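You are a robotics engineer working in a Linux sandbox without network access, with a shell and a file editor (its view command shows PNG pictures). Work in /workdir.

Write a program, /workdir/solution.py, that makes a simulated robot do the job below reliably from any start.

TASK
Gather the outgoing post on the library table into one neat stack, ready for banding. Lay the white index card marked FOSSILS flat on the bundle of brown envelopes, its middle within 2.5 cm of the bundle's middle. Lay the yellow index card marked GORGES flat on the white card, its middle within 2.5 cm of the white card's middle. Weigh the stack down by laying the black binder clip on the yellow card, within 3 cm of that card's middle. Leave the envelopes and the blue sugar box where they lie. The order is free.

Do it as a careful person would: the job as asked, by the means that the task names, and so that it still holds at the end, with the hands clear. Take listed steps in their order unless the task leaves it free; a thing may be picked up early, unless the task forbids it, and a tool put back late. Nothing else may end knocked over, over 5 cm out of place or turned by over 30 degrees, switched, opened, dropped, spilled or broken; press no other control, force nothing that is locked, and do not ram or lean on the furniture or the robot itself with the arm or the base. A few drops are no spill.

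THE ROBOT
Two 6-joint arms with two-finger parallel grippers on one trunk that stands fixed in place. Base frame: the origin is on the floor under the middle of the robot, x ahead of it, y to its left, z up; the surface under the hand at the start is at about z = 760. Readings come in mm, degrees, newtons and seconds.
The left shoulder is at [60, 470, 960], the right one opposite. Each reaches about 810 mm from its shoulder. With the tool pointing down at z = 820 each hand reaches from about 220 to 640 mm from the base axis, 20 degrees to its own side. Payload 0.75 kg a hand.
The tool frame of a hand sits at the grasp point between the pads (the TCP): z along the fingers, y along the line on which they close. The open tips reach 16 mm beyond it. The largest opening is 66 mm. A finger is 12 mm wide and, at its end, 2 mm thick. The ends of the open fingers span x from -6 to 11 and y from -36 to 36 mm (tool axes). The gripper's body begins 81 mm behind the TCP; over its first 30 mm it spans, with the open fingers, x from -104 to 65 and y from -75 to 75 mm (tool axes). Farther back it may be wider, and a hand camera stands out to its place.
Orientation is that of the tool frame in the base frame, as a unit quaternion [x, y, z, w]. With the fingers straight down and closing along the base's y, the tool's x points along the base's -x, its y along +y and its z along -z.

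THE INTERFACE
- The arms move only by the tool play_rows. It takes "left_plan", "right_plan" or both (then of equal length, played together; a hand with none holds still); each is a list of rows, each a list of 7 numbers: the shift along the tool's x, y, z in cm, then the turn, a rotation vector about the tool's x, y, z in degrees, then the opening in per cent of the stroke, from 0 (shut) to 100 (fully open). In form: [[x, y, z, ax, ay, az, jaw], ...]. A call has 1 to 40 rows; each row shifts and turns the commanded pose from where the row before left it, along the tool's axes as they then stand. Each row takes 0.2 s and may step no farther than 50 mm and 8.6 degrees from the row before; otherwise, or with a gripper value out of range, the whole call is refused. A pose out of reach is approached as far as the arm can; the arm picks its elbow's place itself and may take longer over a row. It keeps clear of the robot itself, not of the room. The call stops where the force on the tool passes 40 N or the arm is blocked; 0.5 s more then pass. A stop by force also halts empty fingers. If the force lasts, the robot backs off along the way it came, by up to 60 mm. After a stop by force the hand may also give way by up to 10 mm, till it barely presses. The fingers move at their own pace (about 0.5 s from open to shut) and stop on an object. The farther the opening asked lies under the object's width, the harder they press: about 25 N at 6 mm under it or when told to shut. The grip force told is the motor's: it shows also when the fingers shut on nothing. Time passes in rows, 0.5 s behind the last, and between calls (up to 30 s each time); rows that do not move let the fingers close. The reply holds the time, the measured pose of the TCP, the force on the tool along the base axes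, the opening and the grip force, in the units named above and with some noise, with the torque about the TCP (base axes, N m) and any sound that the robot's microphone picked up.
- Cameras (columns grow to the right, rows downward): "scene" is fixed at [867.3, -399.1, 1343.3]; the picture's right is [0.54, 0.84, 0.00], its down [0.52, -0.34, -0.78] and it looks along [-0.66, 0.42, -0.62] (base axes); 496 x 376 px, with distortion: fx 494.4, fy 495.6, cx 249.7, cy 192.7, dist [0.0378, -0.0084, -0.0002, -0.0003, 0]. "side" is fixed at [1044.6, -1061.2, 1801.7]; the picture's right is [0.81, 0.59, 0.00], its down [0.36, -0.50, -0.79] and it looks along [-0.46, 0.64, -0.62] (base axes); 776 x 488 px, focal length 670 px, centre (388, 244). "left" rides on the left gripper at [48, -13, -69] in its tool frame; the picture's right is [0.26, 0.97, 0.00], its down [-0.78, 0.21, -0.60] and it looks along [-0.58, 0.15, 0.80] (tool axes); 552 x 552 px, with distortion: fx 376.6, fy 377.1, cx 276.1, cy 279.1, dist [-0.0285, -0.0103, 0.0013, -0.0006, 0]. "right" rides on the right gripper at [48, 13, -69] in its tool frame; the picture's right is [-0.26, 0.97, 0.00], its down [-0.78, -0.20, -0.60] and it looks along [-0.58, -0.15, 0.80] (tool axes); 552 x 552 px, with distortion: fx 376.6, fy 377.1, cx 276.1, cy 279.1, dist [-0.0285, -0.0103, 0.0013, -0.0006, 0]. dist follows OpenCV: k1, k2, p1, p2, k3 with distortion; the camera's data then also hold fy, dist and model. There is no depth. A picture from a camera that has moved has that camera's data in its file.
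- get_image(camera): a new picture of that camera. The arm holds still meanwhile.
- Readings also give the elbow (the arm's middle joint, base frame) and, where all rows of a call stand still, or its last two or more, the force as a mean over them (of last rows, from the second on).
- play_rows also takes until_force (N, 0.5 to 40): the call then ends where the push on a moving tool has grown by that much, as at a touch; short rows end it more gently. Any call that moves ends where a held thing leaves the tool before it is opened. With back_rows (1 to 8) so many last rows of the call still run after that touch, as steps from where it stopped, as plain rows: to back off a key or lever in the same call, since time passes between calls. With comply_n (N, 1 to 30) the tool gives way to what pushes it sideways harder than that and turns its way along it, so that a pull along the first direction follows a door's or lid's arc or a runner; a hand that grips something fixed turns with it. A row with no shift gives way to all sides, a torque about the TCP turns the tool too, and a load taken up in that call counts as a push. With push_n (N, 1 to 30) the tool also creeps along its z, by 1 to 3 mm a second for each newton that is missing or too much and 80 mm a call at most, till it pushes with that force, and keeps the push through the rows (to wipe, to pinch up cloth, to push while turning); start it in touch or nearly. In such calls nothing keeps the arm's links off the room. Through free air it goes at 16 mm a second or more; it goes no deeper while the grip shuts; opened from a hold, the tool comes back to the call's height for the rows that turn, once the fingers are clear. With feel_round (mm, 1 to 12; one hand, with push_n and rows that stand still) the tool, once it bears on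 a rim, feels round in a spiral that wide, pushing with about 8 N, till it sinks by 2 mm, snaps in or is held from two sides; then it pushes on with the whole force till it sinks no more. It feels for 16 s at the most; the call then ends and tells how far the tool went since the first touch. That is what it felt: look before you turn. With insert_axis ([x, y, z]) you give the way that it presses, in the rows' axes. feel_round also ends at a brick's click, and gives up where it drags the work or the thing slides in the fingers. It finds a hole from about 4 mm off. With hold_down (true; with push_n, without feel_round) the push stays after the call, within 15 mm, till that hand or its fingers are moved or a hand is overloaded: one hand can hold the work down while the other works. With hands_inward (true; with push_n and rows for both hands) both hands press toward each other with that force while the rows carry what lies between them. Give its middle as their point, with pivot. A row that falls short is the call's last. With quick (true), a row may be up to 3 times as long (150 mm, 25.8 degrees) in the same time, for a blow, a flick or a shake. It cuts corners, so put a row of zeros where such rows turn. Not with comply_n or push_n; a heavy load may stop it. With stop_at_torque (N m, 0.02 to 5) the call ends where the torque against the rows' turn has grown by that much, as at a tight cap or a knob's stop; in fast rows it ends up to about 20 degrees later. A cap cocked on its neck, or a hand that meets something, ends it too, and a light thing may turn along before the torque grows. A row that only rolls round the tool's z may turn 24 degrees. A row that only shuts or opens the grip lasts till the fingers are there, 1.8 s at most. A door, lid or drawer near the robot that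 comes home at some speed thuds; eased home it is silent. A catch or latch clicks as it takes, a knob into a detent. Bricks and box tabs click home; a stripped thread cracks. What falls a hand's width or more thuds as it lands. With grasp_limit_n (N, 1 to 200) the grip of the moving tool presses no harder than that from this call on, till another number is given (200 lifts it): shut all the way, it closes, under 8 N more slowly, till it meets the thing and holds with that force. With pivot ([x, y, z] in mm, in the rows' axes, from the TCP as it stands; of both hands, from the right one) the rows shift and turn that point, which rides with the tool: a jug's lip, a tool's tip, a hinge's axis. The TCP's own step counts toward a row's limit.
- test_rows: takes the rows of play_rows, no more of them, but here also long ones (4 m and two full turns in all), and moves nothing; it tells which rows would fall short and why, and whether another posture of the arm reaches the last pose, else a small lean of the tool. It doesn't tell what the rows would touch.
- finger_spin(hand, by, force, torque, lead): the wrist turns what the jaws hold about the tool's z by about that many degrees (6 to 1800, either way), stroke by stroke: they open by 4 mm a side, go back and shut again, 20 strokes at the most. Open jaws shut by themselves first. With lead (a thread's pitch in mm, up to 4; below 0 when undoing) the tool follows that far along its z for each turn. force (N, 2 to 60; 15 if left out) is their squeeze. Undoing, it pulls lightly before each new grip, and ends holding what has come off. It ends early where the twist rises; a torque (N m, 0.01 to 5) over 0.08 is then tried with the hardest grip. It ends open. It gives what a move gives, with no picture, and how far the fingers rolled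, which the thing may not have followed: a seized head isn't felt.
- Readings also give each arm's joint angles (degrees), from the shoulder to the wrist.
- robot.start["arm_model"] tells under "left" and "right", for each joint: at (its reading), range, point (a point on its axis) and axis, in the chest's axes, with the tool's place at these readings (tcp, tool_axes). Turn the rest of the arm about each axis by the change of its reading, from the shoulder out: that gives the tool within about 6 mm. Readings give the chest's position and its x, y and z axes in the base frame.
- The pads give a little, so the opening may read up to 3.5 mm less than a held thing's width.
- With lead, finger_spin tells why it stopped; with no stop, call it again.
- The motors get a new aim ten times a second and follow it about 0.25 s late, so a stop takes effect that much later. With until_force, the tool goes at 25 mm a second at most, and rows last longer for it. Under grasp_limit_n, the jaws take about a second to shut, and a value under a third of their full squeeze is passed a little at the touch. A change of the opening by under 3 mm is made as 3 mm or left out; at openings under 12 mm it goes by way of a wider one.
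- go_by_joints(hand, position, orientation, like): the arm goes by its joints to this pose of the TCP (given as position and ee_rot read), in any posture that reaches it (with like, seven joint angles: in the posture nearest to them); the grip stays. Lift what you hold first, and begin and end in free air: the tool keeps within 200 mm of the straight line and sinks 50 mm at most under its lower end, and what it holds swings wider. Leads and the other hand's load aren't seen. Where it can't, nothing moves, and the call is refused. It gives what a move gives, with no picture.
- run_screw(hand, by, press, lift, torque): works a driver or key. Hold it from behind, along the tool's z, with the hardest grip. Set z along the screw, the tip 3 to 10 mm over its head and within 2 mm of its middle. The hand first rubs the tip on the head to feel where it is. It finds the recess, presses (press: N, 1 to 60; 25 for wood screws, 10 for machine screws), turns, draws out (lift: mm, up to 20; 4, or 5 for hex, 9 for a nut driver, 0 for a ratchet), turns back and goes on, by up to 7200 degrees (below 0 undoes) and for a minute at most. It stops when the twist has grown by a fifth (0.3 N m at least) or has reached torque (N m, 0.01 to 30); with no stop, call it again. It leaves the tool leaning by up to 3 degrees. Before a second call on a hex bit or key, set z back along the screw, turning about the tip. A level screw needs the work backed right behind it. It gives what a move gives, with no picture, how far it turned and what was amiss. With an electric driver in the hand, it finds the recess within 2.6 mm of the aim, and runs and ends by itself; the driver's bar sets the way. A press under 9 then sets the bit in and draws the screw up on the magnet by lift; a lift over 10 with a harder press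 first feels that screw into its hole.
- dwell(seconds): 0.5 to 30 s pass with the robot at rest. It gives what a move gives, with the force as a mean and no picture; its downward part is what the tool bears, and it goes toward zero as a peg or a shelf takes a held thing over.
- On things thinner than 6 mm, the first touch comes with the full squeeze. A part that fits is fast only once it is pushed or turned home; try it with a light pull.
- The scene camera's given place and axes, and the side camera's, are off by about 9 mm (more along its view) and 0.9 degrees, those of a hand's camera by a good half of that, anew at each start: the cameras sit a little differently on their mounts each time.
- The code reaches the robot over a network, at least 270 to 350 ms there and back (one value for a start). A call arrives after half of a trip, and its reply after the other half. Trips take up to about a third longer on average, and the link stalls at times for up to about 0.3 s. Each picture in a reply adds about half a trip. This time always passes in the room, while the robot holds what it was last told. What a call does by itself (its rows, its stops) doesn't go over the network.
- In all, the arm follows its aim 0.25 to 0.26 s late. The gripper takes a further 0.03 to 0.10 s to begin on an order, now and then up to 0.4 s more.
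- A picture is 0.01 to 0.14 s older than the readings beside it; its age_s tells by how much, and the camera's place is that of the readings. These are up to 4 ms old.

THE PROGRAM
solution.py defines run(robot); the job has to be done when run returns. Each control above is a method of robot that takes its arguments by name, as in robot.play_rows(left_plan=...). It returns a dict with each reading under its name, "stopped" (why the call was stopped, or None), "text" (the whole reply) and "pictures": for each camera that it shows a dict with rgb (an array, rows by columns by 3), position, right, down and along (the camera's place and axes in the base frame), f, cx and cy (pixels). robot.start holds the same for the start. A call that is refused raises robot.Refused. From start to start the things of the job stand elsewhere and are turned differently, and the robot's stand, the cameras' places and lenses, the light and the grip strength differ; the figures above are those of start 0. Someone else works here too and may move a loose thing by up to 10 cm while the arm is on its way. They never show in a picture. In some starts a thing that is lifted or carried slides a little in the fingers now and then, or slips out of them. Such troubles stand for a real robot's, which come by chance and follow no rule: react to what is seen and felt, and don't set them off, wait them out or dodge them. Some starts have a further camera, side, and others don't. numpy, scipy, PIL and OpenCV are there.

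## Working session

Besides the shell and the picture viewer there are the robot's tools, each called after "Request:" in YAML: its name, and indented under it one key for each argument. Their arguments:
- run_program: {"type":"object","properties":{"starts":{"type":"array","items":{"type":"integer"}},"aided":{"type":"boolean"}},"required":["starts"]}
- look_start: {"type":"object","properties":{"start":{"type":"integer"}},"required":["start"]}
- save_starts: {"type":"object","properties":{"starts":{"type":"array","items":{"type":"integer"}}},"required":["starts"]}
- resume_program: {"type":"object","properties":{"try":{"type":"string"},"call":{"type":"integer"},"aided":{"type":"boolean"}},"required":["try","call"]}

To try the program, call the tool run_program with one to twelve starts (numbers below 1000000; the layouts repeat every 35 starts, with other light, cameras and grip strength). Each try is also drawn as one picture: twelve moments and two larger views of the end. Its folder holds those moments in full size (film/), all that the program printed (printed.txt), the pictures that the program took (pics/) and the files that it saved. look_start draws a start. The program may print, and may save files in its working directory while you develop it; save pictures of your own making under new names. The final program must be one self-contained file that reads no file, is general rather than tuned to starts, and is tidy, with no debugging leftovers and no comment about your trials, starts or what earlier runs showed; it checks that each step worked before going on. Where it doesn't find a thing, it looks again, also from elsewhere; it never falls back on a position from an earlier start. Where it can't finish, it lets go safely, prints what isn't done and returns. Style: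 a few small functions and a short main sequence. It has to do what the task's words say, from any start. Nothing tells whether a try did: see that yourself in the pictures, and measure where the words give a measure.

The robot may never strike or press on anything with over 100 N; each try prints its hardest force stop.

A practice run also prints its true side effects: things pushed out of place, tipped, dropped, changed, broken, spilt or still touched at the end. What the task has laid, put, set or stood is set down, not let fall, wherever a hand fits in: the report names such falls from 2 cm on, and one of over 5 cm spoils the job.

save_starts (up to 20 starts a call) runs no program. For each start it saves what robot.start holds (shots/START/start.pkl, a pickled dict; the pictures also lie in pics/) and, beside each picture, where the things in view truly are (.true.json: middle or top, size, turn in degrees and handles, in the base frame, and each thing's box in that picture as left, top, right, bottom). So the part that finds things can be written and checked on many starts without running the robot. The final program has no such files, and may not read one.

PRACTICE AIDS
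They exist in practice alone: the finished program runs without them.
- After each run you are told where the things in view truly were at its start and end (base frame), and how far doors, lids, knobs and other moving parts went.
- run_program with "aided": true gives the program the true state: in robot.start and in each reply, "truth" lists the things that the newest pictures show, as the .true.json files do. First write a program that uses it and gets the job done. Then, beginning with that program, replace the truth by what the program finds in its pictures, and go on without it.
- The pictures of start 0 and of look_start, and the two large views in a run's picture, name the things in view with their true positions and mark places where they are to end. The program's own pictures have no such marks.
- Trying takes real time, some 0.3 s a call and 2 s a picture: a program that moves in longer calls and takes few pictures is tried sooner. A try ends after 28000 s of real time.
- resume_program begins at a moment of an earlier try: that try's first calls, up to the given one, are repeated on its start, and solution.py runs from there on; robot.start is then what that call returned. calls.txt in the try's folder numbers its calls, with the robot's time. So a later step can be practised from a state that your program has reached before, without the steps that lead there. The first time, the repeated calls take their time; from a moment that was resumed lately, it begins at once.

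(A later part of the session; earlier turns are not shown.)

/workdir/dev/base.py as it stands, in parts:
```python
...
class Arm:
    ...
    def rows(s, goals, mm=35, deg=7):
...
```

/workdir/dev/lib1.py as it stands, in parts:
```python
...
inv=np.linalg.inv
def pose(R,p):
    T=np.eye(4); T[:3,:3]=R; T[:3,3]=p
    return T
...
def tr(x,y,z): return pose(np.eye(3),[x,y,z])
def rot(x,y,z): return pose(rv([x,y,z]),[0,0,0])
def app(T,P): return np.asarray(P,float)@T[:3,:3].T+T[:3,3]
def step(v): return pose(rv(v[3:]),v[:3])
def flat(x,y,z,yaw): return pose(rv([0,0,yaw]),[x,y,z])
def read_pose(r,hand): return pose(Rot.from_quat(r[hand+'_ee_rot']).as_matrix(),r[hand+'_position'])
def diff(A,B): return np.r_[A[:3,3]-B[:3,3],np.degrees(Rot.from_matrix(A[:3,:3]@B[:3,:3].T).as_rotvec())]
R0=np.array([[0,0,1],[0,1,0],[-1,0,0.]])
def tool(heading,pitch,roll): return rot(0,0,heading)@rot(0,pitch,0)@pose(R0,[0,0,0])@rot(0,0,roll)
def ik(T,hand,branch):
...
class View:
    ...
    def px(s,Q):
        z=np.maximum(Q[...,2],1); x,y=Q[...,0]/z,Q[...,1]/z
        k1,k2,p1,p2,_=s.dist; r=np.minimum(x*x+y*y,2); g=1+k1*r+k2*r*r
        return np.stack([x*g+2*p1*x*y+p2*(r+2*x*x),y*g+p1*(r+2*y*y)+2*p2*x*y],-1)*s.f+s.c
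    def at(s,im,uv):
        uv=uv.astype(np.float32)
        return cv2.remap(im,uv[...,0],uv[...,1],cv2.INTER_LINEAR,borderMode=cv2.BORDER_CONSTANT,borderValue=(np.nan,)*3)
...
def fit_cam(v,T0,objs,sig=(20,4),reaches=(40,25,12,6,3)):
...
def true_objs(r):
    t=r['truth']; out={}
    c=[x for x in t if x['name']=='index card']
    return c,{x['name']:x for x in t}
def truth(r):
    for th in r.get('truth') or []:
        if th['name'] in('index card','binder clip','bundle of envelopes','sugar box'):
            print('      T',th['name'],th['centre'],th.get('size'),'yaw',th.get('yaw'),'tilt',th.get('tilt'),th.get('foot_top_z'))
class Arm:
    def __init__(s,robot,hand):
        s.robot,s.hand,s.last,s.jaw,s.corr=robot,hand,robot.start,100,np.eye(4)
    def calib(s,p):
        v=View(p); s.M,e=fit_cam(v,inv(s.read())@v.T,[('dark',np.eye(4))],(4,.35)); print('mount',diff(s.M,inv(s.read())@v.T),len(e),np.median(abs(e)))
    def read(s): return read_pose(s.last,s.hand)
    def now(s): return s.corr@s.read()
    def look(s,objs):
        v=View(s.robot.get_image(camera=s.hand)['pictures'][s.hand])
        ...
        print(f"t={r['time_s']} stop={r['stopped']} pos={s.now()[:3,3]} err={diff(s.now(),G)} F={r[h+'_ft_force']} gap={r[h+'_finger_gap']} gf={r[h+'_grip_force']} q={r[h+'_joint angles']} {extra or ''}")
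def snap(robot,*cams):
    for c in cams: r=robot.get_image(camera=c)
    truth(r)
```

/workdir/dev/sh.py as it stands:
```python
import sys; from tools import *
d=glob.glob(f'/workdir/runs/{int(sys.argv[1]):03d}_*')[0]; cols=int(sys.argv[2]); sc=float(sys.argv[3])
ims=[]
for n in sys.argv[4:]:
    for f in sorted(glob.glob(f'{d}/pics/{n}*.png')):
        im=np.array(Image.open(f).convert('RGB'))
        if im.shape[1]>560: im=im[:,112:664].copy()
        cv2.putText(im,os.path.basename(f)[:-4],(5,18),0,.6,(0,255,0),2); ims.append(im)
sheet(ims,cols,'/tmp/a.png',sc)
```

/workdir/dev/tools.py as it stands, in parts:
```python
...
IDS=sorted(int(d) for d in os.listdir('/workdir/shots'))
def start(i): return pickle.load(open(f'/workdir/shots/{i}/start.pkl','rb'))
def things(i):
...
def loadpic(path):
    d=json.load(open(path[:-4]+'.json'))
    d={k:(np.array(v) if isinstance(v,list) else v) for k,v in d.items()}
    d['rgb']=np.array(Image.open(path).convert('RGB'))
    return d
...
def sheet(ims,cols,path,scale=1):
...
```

```bash
cd /workdir/dev; ls ../runs/005_start0; cat > t4.py <<'E'
import pickle,numpy as np
import matplotlib
E
python3 - <<'E'
import pickle,numpy as np,glob
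np.set_printoptions(suppress=True,linewidth=220,precision=2,sign=' ',floatmode='fixed')
J=[0,1,3,4,5,6]
for s in(0,5):
    L=pickle.load(open(glob.glob(f'/workdir/runs/005_start{s}/**/log.pkl',recursive=True)[0],'rb'))
    prev=None
    for k,(t,c,r,q,F,M) in enumerate(L):
        if s==0 or k<15: print(t,'dq',(np.array(q)-prev)[J] if prev is not None else '','  e',(np.array(q)-c)[J],'  ik-q',(r-q)[J] if k%15==0 else '')
        prev=np.array(q)
E
```

```text
calls.txt
film
film.png
log.pkl
pics
printed.txt
solution.py
j dq    e [-0.13  0.42 -0.25  0.08  0.47 -0.12]   ik-q [-0.02 -0.14  0.14 -0.02  0.02  0.05]
m dq [ -2.30   4.70   4.30 -18.80  -9.90  23.00]   e [-0.07  0.53 -0.66  0.30  0.76 -0.31]   ik-q 
m dq [  0.10  -2.40  -7.30  19.60  19.20 -31.90]   e [-0.03  2.95  0.59 -0.70 -0.41  0.79]   ik-q 
m dq [-1.40 -1.00  0.80 -7.00  0.70  6.30]   e [ 0.05  2.92 -0.44 -0.04  0.14  0.26]   ik-q 
m dq [  4.90   2.80   5.80  -4.50 -19.10  16.60]   e [-0.05  0.32 -0.63  0.65  1.02 -0.83]   ik-q 
m dq [ -4.10  -7.90  -3.30  18.50  19.90 -22.70]   e [ 0.25  2.56  0.74 -0.24 -0.42  0.35]   ik-q 
m dq [-0.60  0.00  0.00 -1.10  0.70  0.70]   e [ 0.30  2.11  0.64 -0.09 -0.56  0.58]   ik-q 
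m dq [  4.50   4.00  -4.70  -1.30 -10.20  -0.40]   e [-0.28  0.29  0.89  0.36  0.80 -0.04]   ik-q 
m dq [-1.90  0.10  3.40  5.10  2.10 -0.20]   e [-0.11  1.68 -0.29 -0.59  0.03  0.39]   ik-q 
m dq [ 0.70  0.00  0.30 -0.70  0.00 -0.10]   e [-0.23  1.94 -0.18  0.48  0.56 -0.10]   ik-q 
m dq [ 0.90 -1.40  4.20 -1.30 -2.80 -2.90]   e [-0.16  2.63 -0.23 -0.39  0.44  0.68]   ik-q 
m dq [ 0.00  1.70  0.40 -8.40 -3.40 16.00]   e [ 0.17  0.28 -0.15  0.20  0.70 -0.16]   ik-q 
m dq [ 0.60  1.50 -0.20 -0.70 -1.90  2.50]   e [-0.31  0.45  0.47  0.02  0.73 -0.04]   ik-q 
m dq [ 0.30  1.30 -8.20  2.60  3.90 -2.90]   e [ 0.10  0.39  0.73  0.73 -0.35 -0.42]   ik-q 
m dq [-5.00 -1.50  1.50 -2.60  4.50 -2.10]   e [ 0.13  2.92 -0.57  0.74 -0.06 -0.19]   ik-q 
j dq [  0.70 -27.40  41.70  30.70 -10.40 -20.50]   e [-0.17  1.95 -0.41 -0.40  0.50  0.46]   ik-q [ 0.06 -0.16  0.16  0.07 -0.11  0.06]
m dq [  2.30  -0.60  -6.50  20.10  -3.10 -15.90]   e [-0.05  1.66  0.69 -0.53  0.22  0.69]   ik-q 
m dq [ -8.00   6.10   1.90 -31.50  12.20  28.50]   e [ 0.54  0.17 -0.09  0.43 -0.60  0.18]   ik-q 
m dq [ 0.70  0.10 -0.70  5.50  1.30 -6.20]   e [-0.22  1.32  0.53 -0.68  0.15  0.77]   ik-q 
m dq [  4.00   0.10  -0.30   6.30 -10.10  -2.00]   e [-0.25  0.64  0.41  0.22  0.43 -0.32]   ik-q 
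m dq [ 8.80 -6.10  8.80 -3.90 -7.30 -1.20]   e [-0.44  1.19  0.07  0.16  0.68  0.13]   ik-q 
m dq [-0.50 -0.70  0.50 -3.00 -0.20 -0.30]   e [ 0.10  1.56  0.04 -0.03  0.11  0.27]   ik-q 
m dq [ -4.40  -4.40  -4.40  19.20   2.80 -18.80]   e [ 0.12  1.79  0.87 -0.77 -0.10  0.69]   ik-q 
m dq [ -8.90   8.80   3.70 -30.70   4.20  31.70]   e [ 0.17  0.01 -0.21  0.29  0.38 -0.03]   ik-q 
m dq [-1.70  1.10  0.10 -4.60  0.10  3.50]   e [-0.16  0.05 -0.07 -0.19  0.13  0.10]   ik-q 
m dq [ -1.30  -5.90  -2.10  12.50   8.90 -21.50]   e [ 0.01  1.97  0.57 -0.47 -0.18  0.72]   ik-q 
m dq [11.10  6.30 -5.10 15.80 -8.00  3.80]   e [-0.39 -0.20  0.50  0.36  0.62 -0.85]   ik-q 
m dq [ 1.30  1.10  0.00  0.40 -1.00  2.60]   e [-0.48  0.18 -0.15 -0.15  0.49 -0.00]   ik-q 
m dq [ -8.40  -8.80   5.60 -12.70  -1.30  -3.50]   e [ 0.37  1.66 -0.46  0.89  0.33 -0.15]   ik-q 
m dq [ 9.60  3.90 -7.10 14.70 -5.10 -2.50]   e [-0.17  0.19  1.03 -0.59  0.28  0.66]   ik-q 
j dq [-14.30  19.60 -48.30 -92.70 116.00  -9.20]   e [ 0.12  0.24  0.85  0.30 -0.49  0.02]   ik-q [ 0.03  0.01 -0.03 -0.05  0.15  0.11]
m dq [ 0.20  4.20 -4.80 -6.40  2.30 -1.20]   e [-0.10  0.33  0.74  0.46 -0.22 -0.03]   ik-q 
m dq [ -0.30   5.50 -13.30   4.40  13.50   3.70]   e [ 0.25 -0.19  1.60 -0.14 -0.75 -0.47]   ik-q 
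m dq [-0.80  1.40 -1.20  0.20  0.60 -1.00]   e [ 0.22  0.19  0.97  0.20 -0.57  0.33]   ik-q 
m dq [  4.10  -7.40  15.70  -1.40 -16.70   3.10]   e [-0.30  2.64  0.05  0.32  0.01 -0.46]   ik-q 
m dq [-3.50 -9.30  9.30 -1.30 -2.10 -0.10]   e [-0.01  2.62 -0.31  0.32  0.26 -0.30]   ik-q 
m dq [-1.10  0.00 -0.10  1.10 -0.20 -2.70]   e [ 0.13  1.51  0.72  0.08  0.29 -0.23]   ik-q 
m dq [-0.40  3.60 -7.90  7.40  4.30 -2.00]   e [ 0.17  0.40  0.51 -0.25 -0.14  0.18]   ik-q 
m dq [  5.20   0.30  10.50  -9.80 -10.70   5.20]   e [-0.33  0.71 -0.23  0.47 -0.21 -0.50]   ik-q 
m dq [-0.40  0.60 -2.00  0.00  3.20 -1.70]   e [ 0.00  0.50  0.56  0.17 -0.48  0.04]   ik-q 
m dq [-1.70 -4.10  0.20  4.00  6.60 -5.50]   e [ 0.03  2.43  0.11 -0.04 -0.79 -0.04]   ik-q 
m dq [-3.50  3.60 -6.40  2.10  0.70  2.80]   e [-0.02  0.06  1.13  0.13 -0.50 -0.63]   ik-q 
m dq [ 0.90  0.40 -0.40 -0.80  0.40  3.30]   e [-0.22  0.32 -0.04  0.19  0.24 -0.29]   ik-q 
m dq [ 4.00  4.00 -7.90  2.50  6.60 -0.30]   e [-0.01 -0.02  1.15 -0.22 -0.40  0.18]   ik-q 
m dq [-0.40  4.70  0.20 -6.20 -6.90 -1.90]   e [-0.12  0.43 -0.32  0.47  0.27 -0.29]   ik-q 
j dq    e [-0.13  0.42 -0.35  0.28  0.57 -0.22]   ik-q [-0.02 -0.16  0.20  0.12 -0.01 -0.10]
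m dq [ -2.00   4.60   4.80 -18.70 -10.30  23.30]   e [ 0.23  0.43 -0.26  0.60  0.46 -0.11]   ik-q 
m dq [ -0.20  -2.50  -7.60  19.60  19.60 -32.40]   e [-0.03  2.75  0.69 -0.40 -0.31  0.49]   ik-q 
m dq [-1.40 -1.10  1.00 -6.70  0.50  5.80]   e [ 0.05  2.62 -0.14  0.56  0.04 -0.54]   ik-q 
m dq [  4.70   2.90   5.80  -5.20 -19.00  17.70]   e [-0.25  0.12 -0.33  0.55  1.02 -0.53]   ik-q 
m dq [ -3.70  -7.50  -3.70  18.50  19.60 -22.80]   e [ 0.45  2.76  0.64 -0.34 -0.72  0.55]   ik-q 
m dq [-0.90 -0.10  0.00 -0.70  1.60  0.00]   e [ 0.20  2.21  0.54  0.21  0.04  0.08]   ik-q 
m dq [  4.80   3.60  -4.20  -1.90 -11.40   0.60]   e [-0.08 -0.01  1.29  0.06  0.20  0.46]   ik-q 
m dq [-1.60  0.00  3.50  5.70  2.20 -0.50]   e [ 0.39  1.28  0.21 -0.29 -0.47  0.59]   ik-q 
m dq [ 0.40  0.10  0.00 -0.70  0.10 -0.50]   e [-0.03  1.64  0.02  0.78  0.16 -0.30]   ik-q 
m dq [ 0.80 -1.10  4.10 -0.90 -2.30 -3.30]   e [-0.06  2.63 -0.13  0.31  0.54  0.08]   ik-q 
m dq [ 0.10  1.60  0.50 -8.70 -4.00 16.60]   e [ 0.37  0.18  0.05  0.60  0.20 -0.16]   ik-q 
m dq [ 0.60  1.50 -0.40 -0.50 -1.70  2.00]   e [-0.11  0.35  0.47  0.62  0.43 -0.54]   ik-q 
m dq [ 0.00  1.20 -8.00  1.50  4.20 -2.00]   e [-0.00  0.19  0.93  0.23 -0.35 -0.02]   ik-q 
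m dq [-4.80 -1.60  1.50 -2.20  4.60 -2.70]   e [ 0.23  2.62 -0.37  0.64  0.04 -0.39]   ik-q 
```

```bash
cd /workdir/dev; cat > t5.py <<'E'
from tools import *; from lib1 import *
import itertools
O=[('white',flat(470,71,815.5,0)),('yellow',flat(470,-19,815.5,0)),('bundle',flat(390,-209,774,92))]
H=tr(385.4,30.2,851.8)@rot(0,22,0)@tool(35,0,90)
boxes=[((-25,25),(-75,75),(-111,-81)),((-104,-55),(-23,23),(-128,-81)),((40,65),(-15,30),(-111,-65)),((-30,30),(-30,30),(-230,-111))]
ims=[]
def dr(path,Hs):
    v=View(loadpic(path)); Tc,e=fit_cam(v,v.T,O,(9,.9),(12,6,3)); print(diff(Tc,v.T),len(e),np.median(abs(e)))
    k=4; im=cv2.resize((255*(v.p['rgb']/255.)**.55).astype(np.uint8),None,fx=k,fy=k,interpolation=cv2.INTER_CUBIC)
    for b in boxes:
        c=np.array(list(itertools.product(*b)),float); u=(v.px(app(inv(Tc)@Hs,c))*k+k/2).astype(int)
        for i,j in itertools.combinations(range(8),2):
            if (c[i]!=c[j]).sum()==1: cv2.line(im,tuple(u[i].tolist()),tuple(u[j].tolist()),(0,255,0),1)
    # platform guess
    P=np.array([[x,y,z] for x,z in[(190,833),(190,783)] for y in np.linspace(-560,560,60)])
    for u in (v.px(app(inv(Tc),P))*k+k/2).astype(int): cv2.circle(im,tuple(u.tolist()),2,(255,0,0),-1)
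    c=(v.px(app(inv(Tc)@Hs,[0,0,-90]))*k).astype(int); return im[max(c[1]-330,0):c[1]+330,max(c[0]-330,0):c[0]+330]
ims=[dr('../runs/004_start0/pics/008_scene.png',H),dr('../runs/004_start0/pics/009_side.png',H),dr('../runs/004_start0/pics/000_scene.png',tr(3,1,3)@read_pose(start(0),'right'))]
sheet(ims,3,'/tmp/a.png')
E
python3 t5.py
```

```text
[-5.5 -6.  -1.3 -1.5  0.  -0.3] 271 0.2602739309686533
[-19.5   8.5  -7.7  -0.3  -0.4   0.1] 278 0.23236010632176662
[-5.6 -6.  -1.1 -1.5  0.  -0.3] 272 0.278926685460535
```

View /tmp/a.png

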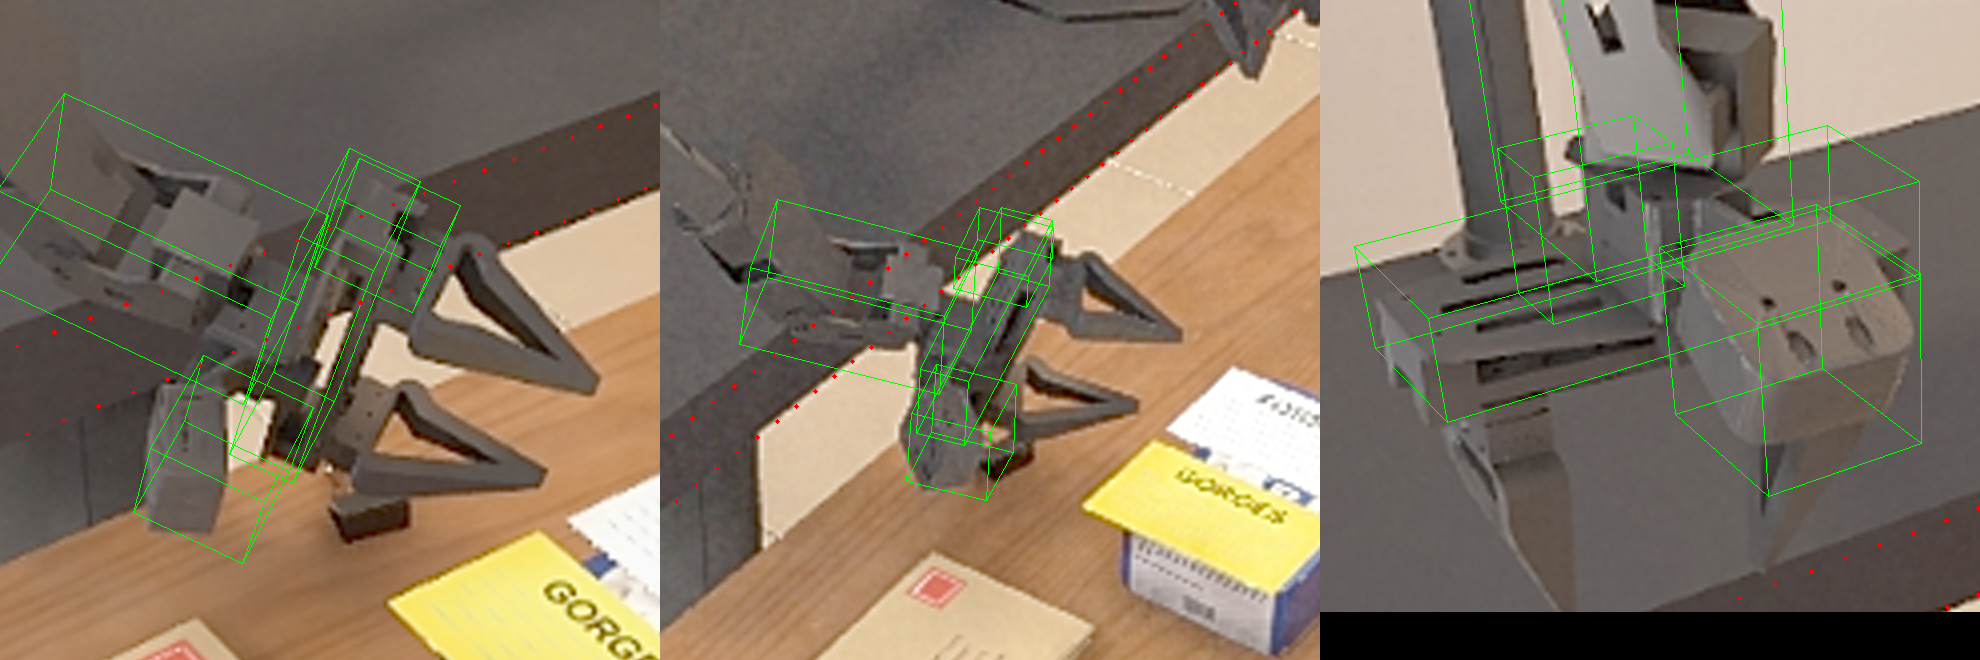

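```bash
cd /workdir/dev; cat > t6.py <<'E'
from tools import *; from lib1 import *
from vis0 import true_objs
xs=np.arange(120,240,2.); zs=np.arange(740,880,2.); S=np.zeros((len(xs),len(zs)))
for i in IDS:
    s=start(i); O=[(n,T) for n,T,_ in true_objs(things(i))]
    for c in['scene','side']:
        v=View(s['pictures'][c]); Tc,e=fit_cam(v,v.T,O,(9,.9),(16,12,6,3))
        g=cv2.GaussianBlur(np.log(v.rgb.sum(2)+20),(0,0),1); G=np.minimum(np.hypot(*np.gradient(g)),.05)
        P=np.stack(np.meshgrid(xs,zs,np.linspace(-300,300,40),indexing='ij'),-1)[...,[0,2,1]]
        S+=np.nan_to_num(v.at(G,v.px(app(inv(Tc),P)).reshape(-1,40,2))).mean(1).reshape(S.shape)
m=(S==ndimage.maximum_filter(S,7))
for a,b in sorted(zip(*np.where(m)),key=lambda k:-S[k])[:5]: print(xs[a],zs[b],S[a,b])
E
python3 t6.py
python3 - <<'E'
s=open('/workdir/dev/lib1.py').read()
a=s.index('class Arm:'); b=s.index('def snap')
new='''def fk(q,hand):
    m=np.diag([1,1 if hand=='right' else -1,1,1])
    return m@tr(60,-470,960)@rot(0,0,q[0])@rot(0,q[1]-78.69,0)@tr(305.9,0,0)@rot(0,q[3]-11.31,0)@tr(300,0,0)@rot(q[4],0,0)@rot(0,q[5],0)@rot(q[6],0,0)@pose(R0,[200,0,0])@m
def between(A,B,mm,deg):
    D=inv(A)@B; w=Rot.from_matrix(D[:3,:3]).as_rotvec(degrees=True)
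    n=int(max(1,np.ceil(np.linalg.norm(D[:3,3])/mm),np.ceil(np.linalg.norm(w)/deg)))
    return [A@step(np.r_[D[:3,3],w]*k/n) for k in range(1,n+1)]
class Arm:
    def __init__(s,robot,hand):
        s.robot,s.hand,s.last,s.corr=robot,hand,robot.start,np.eye(4); s.cmd=s.read(); s.jaw=100 if s.last[hand+'_finger_gap']>60 else 0
    def calib(s,p):
        v=View(p); s.M,e=fit_cam(v,inv(s.read())@v.T,[('dark',np.eye(4))],(4,.35)); print('mount',diff(s.M,inv(s.read())@v.T),len(e),np.median(abs(e)))
    def read(s): return read_pose(s.last,s.hand)
    def now(s): return s.corr@s.read()
    def look(s,objs,use=True):
        v=View(s.robot.get_image(camera=s.hand)['pictures'][s.hand])
        T,e=fit_cam(v,s.now()@s.M,objs); old=s.now(); c=T@inv(s.M)@inv(s.read())
        print('look',len(e),(abs(e)<1.5).sum(),'change',diff(c@s.read(),old),'total',diff(c@s.read(),s.read()))
        if use: s.corr=c
    def go(s,goals,mm=35,deg=6,hold=0,**kw):
        if isinstance(goals,np.ndarray): goals=[(goals,None)]
        br=np.sign(s.last[s.hand+'_joint angles'][5]); cur=s.read(); q=ik(cur,s.hand,br); lag=q-ik(s.cmd,s.hand,br); lag0=lag.copy(); rows=[]; turn=q.copy()
        for G,j in goals:
            j=s.jaw if j is None else j
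            path=between(cur,inv(s.corr)@G,mm,deg)
            for k,cur in enumerate(path,1):
                q=ik(cur,s.hand,br); r=np.hypot(cur[0,3]-60,abs(470*(1 if s.hand=='left' else -1)-cur[1,3]))
                lo=np.array([-.1,.45,0,-.1,-.1,-.2,-.1]); hi=np.array([.1,r/300,0,.55,.1,.3,.1])
                d=q-turn; mv=np.abs(d)>.12
                lag=np.where(mv&(d>0),np.minimum(lag,lo),np.where(mv&(d<0),np.maximum(lag,hi),lag)); turn=np.where(mv,q,turn)
                for B in between(s.cmd,fk(q-lag,s.hand),48,8.4):
                    d=inv(s.cmd)@B; s.cmd=B
                    rows.append([*map(float,d[:3,3]/10),*map(float,Rot.from_matrix(d[:3,:3]).as_rotvec(degrees=True)),float(s.jaw+(j-s.jaw)*k/len(path))])
            s.jaw=j
        rows+=[[0]*6+[s.jaw]]*hold
        for i in range(0,len(rows),40):
            s.last=s.robot.play_rows(**{s.hand+'_plan':rows[i:i+40]},**kw)
            if s.last['stopped']: break
        s.report(G)
    def settle(s,G,n=3,tol=1.5):
        for _ in range(n):
            if np.abs(diff(s.now(),G)*[1,1,1,2,2,2]).max()<tol: break
            s.go(G,mm=15)
    def jgo(s,G,branch):
        T=inv(s.corr)@G; q=ik(T,s.hand,branch); print('ik',q); s.cmd=T
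        s.last=s.robot.go_by_joints(hand=s.hand,position=T[:3,3].tolist(),orientation=Rot.from_matrix(T[:3,:3]).as_quat().tolist(),like=q.tolist()); s.report(G)
    def report(s,G):
        r=s.last; h=s.hand; br=np.sign(r[h+'_joint angles'][5])
        extra={k:v for k,v in r.items() if not k.startswith(('left','right','chest')) and k not in('text','time_s','pictures','truth','stopped')}
        print(f"t={r['time_s']} {r['stopped'] or ''} pos={s.now()[:3,3]} err={diff(s.now(),G)} lag={(ik(s.read(),h,br)-ik(s.cmd,h,br))[[1,3]]} F={r[h+'_ft_force']} gap={r[h+'_finger_gap']} q={np.round(r[h+'_joint angles']).astype(int)} {extra or ''}")
'''
s=s[:a]+new+s[b:]
s=s.replace("""if th['name'] in('index card','binder clip','bundle of envelopes','sugar box'):
            print('      T',th['name'],th['centre'],th.get('size'),'yaw',th.get('yaw'),'tilt',th.get('tilt'),th.get('foot_top_z'))""","""k=str((th['name'],th['centre'],'yaw',th.get('yaw'),'tilt',th.get('tilt'),th.get('foot_top_z')))
        if th['name'] in('index card','binder clip','bundle of envelopes','sugar box') and k not in SEEN: SEEN.add(k); print('      T',k)""").replace("def truth(r)","SEEN=set()\ndef truth(r)")
open('/workdir/dev/lib1.py','w').write(s)
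E
cat > e4.py <<'E'
def at_tip(p,R,gap=66): return tr(*p)@R@tr(-4,gap/2,-15.7)
def pick(robot,a,C,O,psi,th=22):
    Rg=rot(0,th,0)@tool(psi,0,90)
    G=C@at_tip([-63.5+11,0,-11],Rg); pre=G@tr(0,0,-45)
    a.jgo(tr(0,0,50)@pre,-1); a.look(O)
    a.go(pre,mm=15); a.settle(pre); a.look(O)
    a.go(G,mm=8); a.settle(G); a.look(O)
    goals=[]
    for k,t in enumerate(np.linspace(0,th,7)[1:]):
        p=app(tr(63.5,0,-1.5)@rot(0,t,0),[-127+12,0,-5*(1-t/th)]); jaw=100-14*(k+1)
        goals.append((C@at_tip(p,Rg,jaw*.66),jaw))
    a.go(goals,mm=8); snap(robot,'scene')
    a.go([(a.now(),0)],hold=3)
    a.go(tr(0,0,40)@a.now(),mm=10); snap(robot,'right','scene')
def place(robot,a,C,O,psi,br,th=30,end=38):
    hinge=C@tr(63.5,0,0)
    held=hinge@rot(0,th,0)@at_tip([-127+13,0,0],tool(psi,0,90),0)
    a.jgo(tr(0,0,70)@held,br); snap(robot,'scene','side'); a.look(O,False)
    a.go(tr(0,0,20)@held,mm=12); a.settle(tr(0,0,20)@held); snap(robot,'scene'); a.look(O,False)
    a.go(held,mm=6); a.settle(held); snap(robot,'scene','right')
    a.go([(held,15)],hold=2); snap(robot,'scene','right')
    goals=[]
    for k in np.linspace(0,1,7)[1:]:
        t=th+(4-th)*k; jaw=15+k*85
        p=app(rot(0,t,0),[-127+13-4*k,0,-3-4*k])
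        goals.append((hinge@at_tip(p,rot(0,th+(end-th)*k,0)@tool(psi,0,90),jaw*.66),jaw))
    a.go(goals[:3],mm=6); snap(robot,'scene','right')
    a.go(goals[3:],mm=6); a.settle(goals[-1][0]); snap(robot,'scene','right')
    back=C[:3,0]*-25
    a.go(tr(*back)@a.now(),mm=5); snap(robot,'scene','right')
    a.go(tr(0,0,70)@a.now()); snap(robot,'scene'); a.look(O,False)
def run(robot):
    a=Arm(robot,'right'); a.calib(robot.start['pictures']['right'])
    W=flat(470,155,815.5,0); Y=flat(470,65,815.5,0); B=flat(422,-175,774,-14)
    O=[('white',W),('yellow',Y),('bundle',B)]
    pick(robot,a,W,O,40)
    place(robot,a,B,O[1:],40,-1)
    pick(robot,a,Y,O[1:],40)
    place(robot,a,B@tr(0,0,2),O[2:],40,-1)
E
cat lib1.py e4.py > ../solution.py
```

```text
178.0 834.0 3.493501218035817
180.0 774.0 3.2723163643386215
238.0 756.0 2.5232627619989216
192.0 760.0 1.9788606537040323
170.0 740.0 1.8981959901284426
```

Request:
run_program:
  starts: [1]
  aided: true

```text
start 1: the program ran to its end; ended at 87 s after 86 calls; force stops 0; side effects: none; picture: runs/006_start1/film.png
truly, at the start (base frame, mm): index card middle [470.0, 155.0, 815.0], turned 0.0 degrees; bundle of envelopes middle [422.0, -175.0, 767.0], turned -14.0 degrees; index card middle [470.0, 65.0, 815.0], turned 0.0 degrees; binder clip middle [346.0, 29.0, 768.0], turned -139.0 degrees; sugar box middle [483.0, 120.0, 787.0], turned -90.0 degrees; eraser middle [580.0, 340.0, 766.0], turned -90.0 degrees
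truly, at the end (base frame, mm): index card middle [397.0, -155.0, 775.0], turned -11.0 degrees; bundle of envelopes middle [403.0, -170.0, 767.0], turned -14.0 degrees; index card middle [413.0, -164.0, 778.0], turned -11.0 degrees; binder clip middle [346.0, 29.0, 768.0], turned -139.0 degrees; sugar box middle [483.0, 120.0, 787.0], turned -90.0 degrees; mug middle [640.0, -410.0, 807.0], turned -70.0 degrees; kitchen scale tare button middle [744.0, -115.0, 779.0], slid to -0.0 (shut 0.0, open 2.0); eraser middle [580.0, 340.0, 766.0], turned -90.0 degrees; teaspoon middle [540.0, -520.0, 767.0], turned -85.0 degrees
truly, parts that move: kitchen scale tare button slides from 0 (shut) to 2 (open) mm: -0 at the start, -0 to -0 on the way, -0 at the end
2  0.2 -0.6  0.  -0.2  0.3] lag=[ 0.2 -0.1] F=[3.5, 1.1, 7.1] gap=2.0 q=[ 50  20   0 141  25 -46 105] 
      T ('index card', [427.0, -168.0, 828.0], 'yaw', -11.0, 'tilt', 31, [794.0, 863.0])
look 24 22 change [43.4 -6.9 -2.3 -0.3 -2.7 -0.4] total [35.6  0.   2.8 -1.4 -7.2  1.5]
t=69.9  pos=[ 376.5 -177.3  838.5] err=[-0.2 -0.   0.8 -0.1 -0.1 -0.1] lag=[0.1 0.6] F=[-5.1, -7.4, 9.6] gap=2.0 q=[ 50  24   0 140  24 -49 106] 
      T ('index card', [426.0, -167.0, 810.0], 'yaw', -11.0, 'tilt', 31, [775.0, 844.0])
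t=72.2  pos=[ 376.7 -176.3  837.5] err=[-0.   0.9 -0.2  0.2  0.3  0. ] lag=[0.  0.4] F=[-6.2, -5.3, 8.0] gap=10.0 q=[ 50  24   0 140  24 -49 107] 
      T ('index card', [426.0, -167.0, 805.0], 'yaw', -11.0, 'tilt', 29, [772.0, 838.0])
t=74.7  pos=[ 373.7 -175.4  829.2] err=[-0.4  1.2  3.1  0.1 -0.   0.1] lag=[-0.2  0.5] F=[-7.9, -6.6, 7.3] gap=37.8 q=[ 49  24   0 140  22 -46 110] 
      T ('index card', [422.0, -166.0, 794.0], 'yaw', -12.0, 'tilt', 18, [773.0, 815.0])
t=77.5  pos=[ 377.5 -176.   810.7] err=[-0.7  1.6  1.6  0.5 -0.1  0.5] lag=[-0.3  0.6] F=[-8.4, -6.8, 13.0] gap=64.8 q=[ 47  27   0 139  17 -45 116] 
t=78.5  pos=[ 378.2 -176.1  810.7] err=[-0.   1.6  1.7  0.7 -0.   0.2] lag=[-0.4  0.6] F=[-8.3, -7.0, 11.4] gap=65.0 q=[ 47  27   0 138  17 -45 116] 
t=79.5  pos=[ 379.4 -176.2  810.6] err=[ 1.2  1.4  1.6  0.1 -0.2 -0.3] lag=[-0.5  0.3] F=[-8.5, -8.4, 11.7] gap=64.2 q=[ 48  27   0 138  18 -45 115] 
t=80.7  pos=[ 380.1 -175.9  811. ] err=[ 1.9  1.7  1.9  0.3 -0.3 -0.2] lag=[-0.5 -0.5] F=[2.7, 5.9, 11.4] gap=64.8 q=[ 47  27   0 138  18 -45 115] 
      T ('index card', [413.0, -158.0, 776.0], 'yaw', -10.0, 'tilt', 0, [773.0, 778.0])
      T ('index card', [429.0, -167.0, 778.0], 'yaw', -10.0, 'tilt', 0, [776.0, 780.0])
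t=83.6  pos=[ 356.6 -171.6  808.9] err=[ 0.8 -1.7 -2.1 -0.2  0.3 -0.3] lag=[ 1.7 -0.5] F=[8.4, 6.3, -9.3] gap=65.2 q=[ 52  27   0 140  24 -47 114] 
      T ('index card', [397.0, -155.0, 780.0], 'yaw', -11.0, 'tilt', 4, [772.0, 788.0])
      T ('index card', [413.0, -164.0, 785.0], 'yaw', -11.0, 'tilt', 4, [779.0, 791.0])
t=85.8  pos=[ 354.8 -170.9  873. ] err=[-1.8  0.7 -5.9 -0.4  0.3 -0.1] lag=[2.6 0.6] F=[-3.1, -0.7, -10.9] gap=65.8 q=[ 52  12   0 141  31 -33 104] 
      T ('index card', [397.0, -155.0, 775.0], 'yaw', -11.0, 'tilt', 0, [773.0, 777.0])
      T ('index card', [413.0, -164.0, 778.0], 'yaw', -11.0, 'tilt', 0, [776.0, 780.0])
look 58 58 change [19.6 -3.3  6.6 -0.5  0.6  1.2] total [10.3  3.2  9.9 -1.4 -3.9  3.1]
```

```bash
cd /workdir/runs/006_start1; head -52 printed.txt | cut -c1-190; ls pics | grep png | tr '\n' ' '
```

```text
mount [-0.3 -0.1 -0.7  0.2 -0.3 -0.3] 84 0.14592210178350545
ik [ 67.6  43.4   0.   82.9  55.7 -29.9  60.6]
t=3.4  pos=[390.2 112.3 897.3] err=[ 1.1 -0.6 -4.3 -0.3  0.5  0.2] lag=[ 0.3 -0. ] F=[2.4, 2.4, 4.8] gap=66.0 q=[ 67  44   0  83  55 -29  61] 
look 160 159 change [-12.5   4.5   4.   -1.5  -4.8   0.7] total [-12.5   4.5   4.   -1.5  -4.8   0.7]
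t=5.6  pos=[389.3 111.2 850.2] err=[ 0.2 -1.7 -1.3 -0.3 -0.1 -0.1] lag=[0.2 0.9] F=[-6.6, -13.7, 7.2] gap=66.0 q=[ 66  50   0  82  49 -30  72] 
t=6.6  pos=[389.6 112.2 850.3] err=[ 0.5 -0.7 -1.2  0.4  0.2 -0.2] lag=[0.3 1. ] F=[-9.2, -15.8, 7.2] gap=66.0 q=[ 66  50   0  82  49 -30  73] 
look 174 174 change [-5.2  2.8 -1.3  0.   0.1  0.8] total [-13.4   6.    3.7  -1.5  -4.7   1.5]
t=9.2  pos=[419.4 141.8 837.5] err=[-1.7 -0.1 -1.1 -0.1  0.3  0.2] lag=[0.2 1.3] F=[-10.3, -17.6, 6.8] gap=66.0 q=[ 64  58   0  67  57 -25  62] 
t=10.2  pos=[421.2 142.2 839. ] err=[ 0.2  0.3  0.3 -0.2 -0.3  0. ] lag=[0.3 1.2] F=[-8.6, -16.8, 7.8] gap=66.0 q=[ 64  58   0  66  57 -25  61] 
look 140 139 change [ 0.8 -2.6 -2.6 -0.2 -0.  -0.9] total [-12.4   4.    3.4  -1.8  -4.7   0.6]
t=13.0  pos=[419.4 140.2 854.6] err=[ -0.7  -1.7 -10.9  -0.7   0.6  -0. ] lag=[3.2 0. ] F=[8.7, 16.8, -13.1] gap=11.0 q=[ 64  55   0  68  60 -22  59] 
      T ('index card', [477.0, 155.0, 833.0], 'yaw', 1.0, 'tilt', 17, [812.0, 854.0])
      T ('bundle of envelopes', [422.0, -175.0, 767.0], 'yaw', -14.0, 'tilt', 0, [760.0, 774.0])
      T ('index card', [470.0, 65.0, 815.0], 'yaw', 0.0, 'tilt', 0, [813.0, 817.0])
      T ('binder clip', [346.0, 29.0, 768.0], 'yaw', -139.0, 'tilt', 0, [760.0, 777.0])
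      T ('sugar box', [483.0, 120.0, 787.0], 'yaw', -90.0, 'tilt', 0, [760.0, 814.0])
t=15.3  pos=[419.8 140.  854.4] err=[ 0.4 -0.2 -0.3 -0.1  0.  -0. ] lag=[ 3.2 -0. ] F=[8.5, 16.9, -5.5] gap=2.0 q=[ 64  55   0  68  60 -22  59] 
t=17.1  pos=[420.1 139.1 894.3] err=[ 0.2 -0.9 -0.1  0.2  0.1 -0. ] lag=[3.1 0.2] F=[9.3, 17.8, -10.7] gap=2.0 q=[ 63  51   0  68  68 -20  50] 
      T ('index card', [481.0, 152.0, 870.0], 'yaw', 0.0, 'tilt', 23, [844.0, 897.0])
ik [ 47.5  10.6   0.  139.8  25.1 -36.5 101.2]
t=20.6  pos=[ 376.3 -178.   889.9] err=[ -0.4  -0.7 -15.9  -1.7   1.7   0.2] lag=[ 2.  -0.3] F=[7.7, 9.9, -9.0] gap=2.0 q=[ 47  13   0 139  25 -36 101] 
      T ('index card', [433.0, -170.0, 855.0], 'yaw', -12.0, 'tilt', 32, [820.0, 891.0])
look 35 34 change [15.4 -2.1 -6.8  2.  -2.5  1.3] total [ 2.   3.1  2.7  0.3 -7.2  1.8]
t=23.8  pos=[ 376.  -175.8  859.1] err=[-0.7  1.4  3.3  0.3 -0.2 -0. ] lag=[-0.  -0.3] F=[3.8, 2.8, 7.4] gap=2.0 q=[ 49  21   0 140  22 -47 107] 
t=24.9  pos=[ 376.1 -176.4  855.3] err=[-0.6  0.8 -0.5  0.2 -0.2  0.3] lag=[ 0.2 -0.2] F=[0.7, 3.4, 7.7] gap=2.0 q=[ 48  22   0 140  21 -48 108] 
      T ('index card', [430.0, -164.0, 822.0], 'yaw', -10.0, 'tilt', 31, [787.0, 857.0])
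look 21 20 change [-4.9  8.9 -1.8  0.3  0.2  2.3] total [-15.4  13.    7.5  -1.4  -4.6   2.8]
t=27.6  pos=[ 376.2 -176.5  836.1] err=[-0.5  0.7  0.4  0.2  0.  -0.1] lag=[0.2 0.5] F=[-4.4, -6.4, 9.6] gap=2.0 q=[ 49  26   0 139  20 -50 109] 
      T ('index card', [429.0, -163.0, 804.0], 'yaw', -10.0, 'tilt', 28, [772.0, 837.0])
t=30.1  pos=[ 376.3 -175.3  836.3] err=[-0.4  1.9  0.6  0.2 -0.1  0.4] lag=[0.2 0.4] F=[-5.9, -4.9, 5.4] gap=10.0 q=[ 49  26   0 139  20 -51 109] 
      T ('index card', [429.0, -163.0, 802.0], 'yaw', -11.0, 'tilt', 27, [772.0, 832.0])
t=32.5  pos=[ 375.  -175.6  826.4] err=[ 0.9  1.1  2.3  0.1 -0.2  0. ] lag=[0.2 0.4] F=[-7.9, -5.5, 6.2] gap=38.5 q=[ 48  26   0 139  18 -48 113] 
      T ('index card', [425.0, -162.0, 790.0], 'yaw', -11.0, 'tilt', 15, [772.0, 808.0])
t=35.3  pos=[ 379.1 -175.4  812.8] err=[ 0.9  2.2  5.8  1.1 -0.4  0.2] lag=[-0.5  0.6] F=[-10.2, -9.2, 16.2] gap=64.5 q=[ 46  28   0 138  14 -46 118] 
t=36.4  pos=[ 379.3 -175.1  812.3] err=[ 1.1  2.6  5.3  0.8 -0.5  0.1] lag=[-1.   0.5] F=[-11.3, -12.8, 21.9] gap=63.5 q=[ 46  29   0 138  14 -46 118] 
t=37.5  pos=[ 379.5 -175.   812. ] err=[ 1.3  2.7  5.   0.6 -0.4 -0.1] lag=[-1.6 -0.4] F=[-3.5, -1.8, 19.3] gap=62.8 q=[ 46  29   0 138  14 -46 118] 
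t=38.5  pos=[ 379.5 -174.9  812.3] err=[ 1.3  2.8  5.3  0.8 -0.8  0.2] lag=[-1.9 -0.5] F=[-1.7, 0.6, 26.7] gap=62.5 q=[ 46  29   0 138  14 -47 118] 
      T ('index card', [431.0, -161.0, 775.0], 'yaw', -10.0, 'tilt', 0, [773.0, 778.0])
      T ('bundle of envelopes', [425.0, -172.0, 767.0], 'yaw', -14.0, 'tilt', 0, [760.0, 774.0])
t=41.6  pos=[ 356.8 -171.   811.8] err=[ 1.6 -2.2 -0.6 -1.1 -0.4  0.1] lag=[ 1.4 -0.5] F=[8.6, 6.1, -8.5] gap=65.2 q=[ 51  28   0 140  19 -48 116] 
      T ('index card', [409.0, -158.0, 775.0], 'yaw', -10.0, 'tilt', 0, [773.0, 777.0])
      T ('bundle of envelopes', [403.0, -170.0, 767.0], 'yaw', -14.0, 'tilt', 0, [760.0, 774.0])
t=44.0  pos=[ 356.7 -172.1  875.3] err=[-0.1 -1.1 -6.4 -0.2  0.7 -0.2] lag=[2.4 0.6] F=[-3.3, -1.2, -13.3] gap=66.0 q=[ 50  13   0 141  24 -34 108] 
look 56 55 change [22.  -0.3  1.6  0.3  0.8  2.7] total [ 9.8  4.2  9.3 -1.3 -4.   3.3]
ik [ 59.9  32.1   0.  105.2  31.8 -31.5  87. ]
t=46.7  pos=[389.   18.2 894.4] err=[-0.1 -4.7 -7.2 -1.   0.6 -0.7] lag=[0.2 0.6] F=[-7.4, -12.4, 4.8] gap=66.0 q=[ 60  32   0 106  33 -31  86] 
look 87 85 change [ 2.7  3.9 -0.1  0.6  0.1  1.6] total [-13.2   9.3   4.5  -1.1  -4.7   2.1]
t=48.7  pos=[387.5  23.2 850.7] err=[-1.6  0.3 -0.9 -0.1  0.2  0.6] lag=[0.1 0.9] F=[-5.4, -12.1, 7.2] gap=66.0 q=[ 61  39   0 105  30 -38  90] 
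t=49.7  pos=[389.6  24.2 850.9] err=[ 0.4  1.2 -0.6  0.2  0.1  0.1] lag=[0.4 0.6] F=[-4.8, -12.5, 7.6] gap=66.0 q=[ 61  39   0 105  31 -38  90] 
look 96 95 change [-3.7  0.3  0.9  0.1  0.1  0. ] total [-13.4   8.7   5.   -1.   -4.6   2.1]
t=52.3  pos=[420.1  50.3 838.2] err=[-1.  -1.5 -0.4 -0.   0.2  0. ] lag=[0.1 1.1] F=[-9.2, -13.4, 7.1] gap=66.0 q=[ 59  46   0  94  31 -33  88] 
t=53.3  pos=[421.3  52.5 838.2] err=[ 0.3  0.7 -0.5 -0.2  0.   0.2] lag=[0.2 0.9] F=[-9.4, -14.4, 5.6] gap=66.0 q=[ 59  46   0  93  31 -33  87] 
000_left.png 000_right.png 000_scene.png 000_side.png 002_right.png 006_right.png 009_right.png 012_scene.png 015_right.png 016_scene.png 018_scene.png 019_side.png 020_right.png 023_scene.png 024_right.png 026_scene.png 027_right.png 029_scene.png 030_right.png 032_scene.png 033_right.png 039_scene.png 040_right.png 042_scene.png 043_right.png 045_scene.png 046_right.png 048_right.png 052_right.png 055_right.png 058_scene.png 061_right.png 062_scene.png 064_scene.png 065_side.png 066_right.png 069_scene.png 070_right.png 072_scene.png 073_right.png 075_scene.png 076_right.png 078_scene.png 079_right.png 085_scene.png 086_right.png 088_scene.png 089_right.png 091_scene.png 092_right.png 
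```

```bash
cd /workdir/dev; python3 sh.py 6 4 0.85 020 024 027 033 040 046 066 079 018 026 039 088
```

```text
(no output)
```

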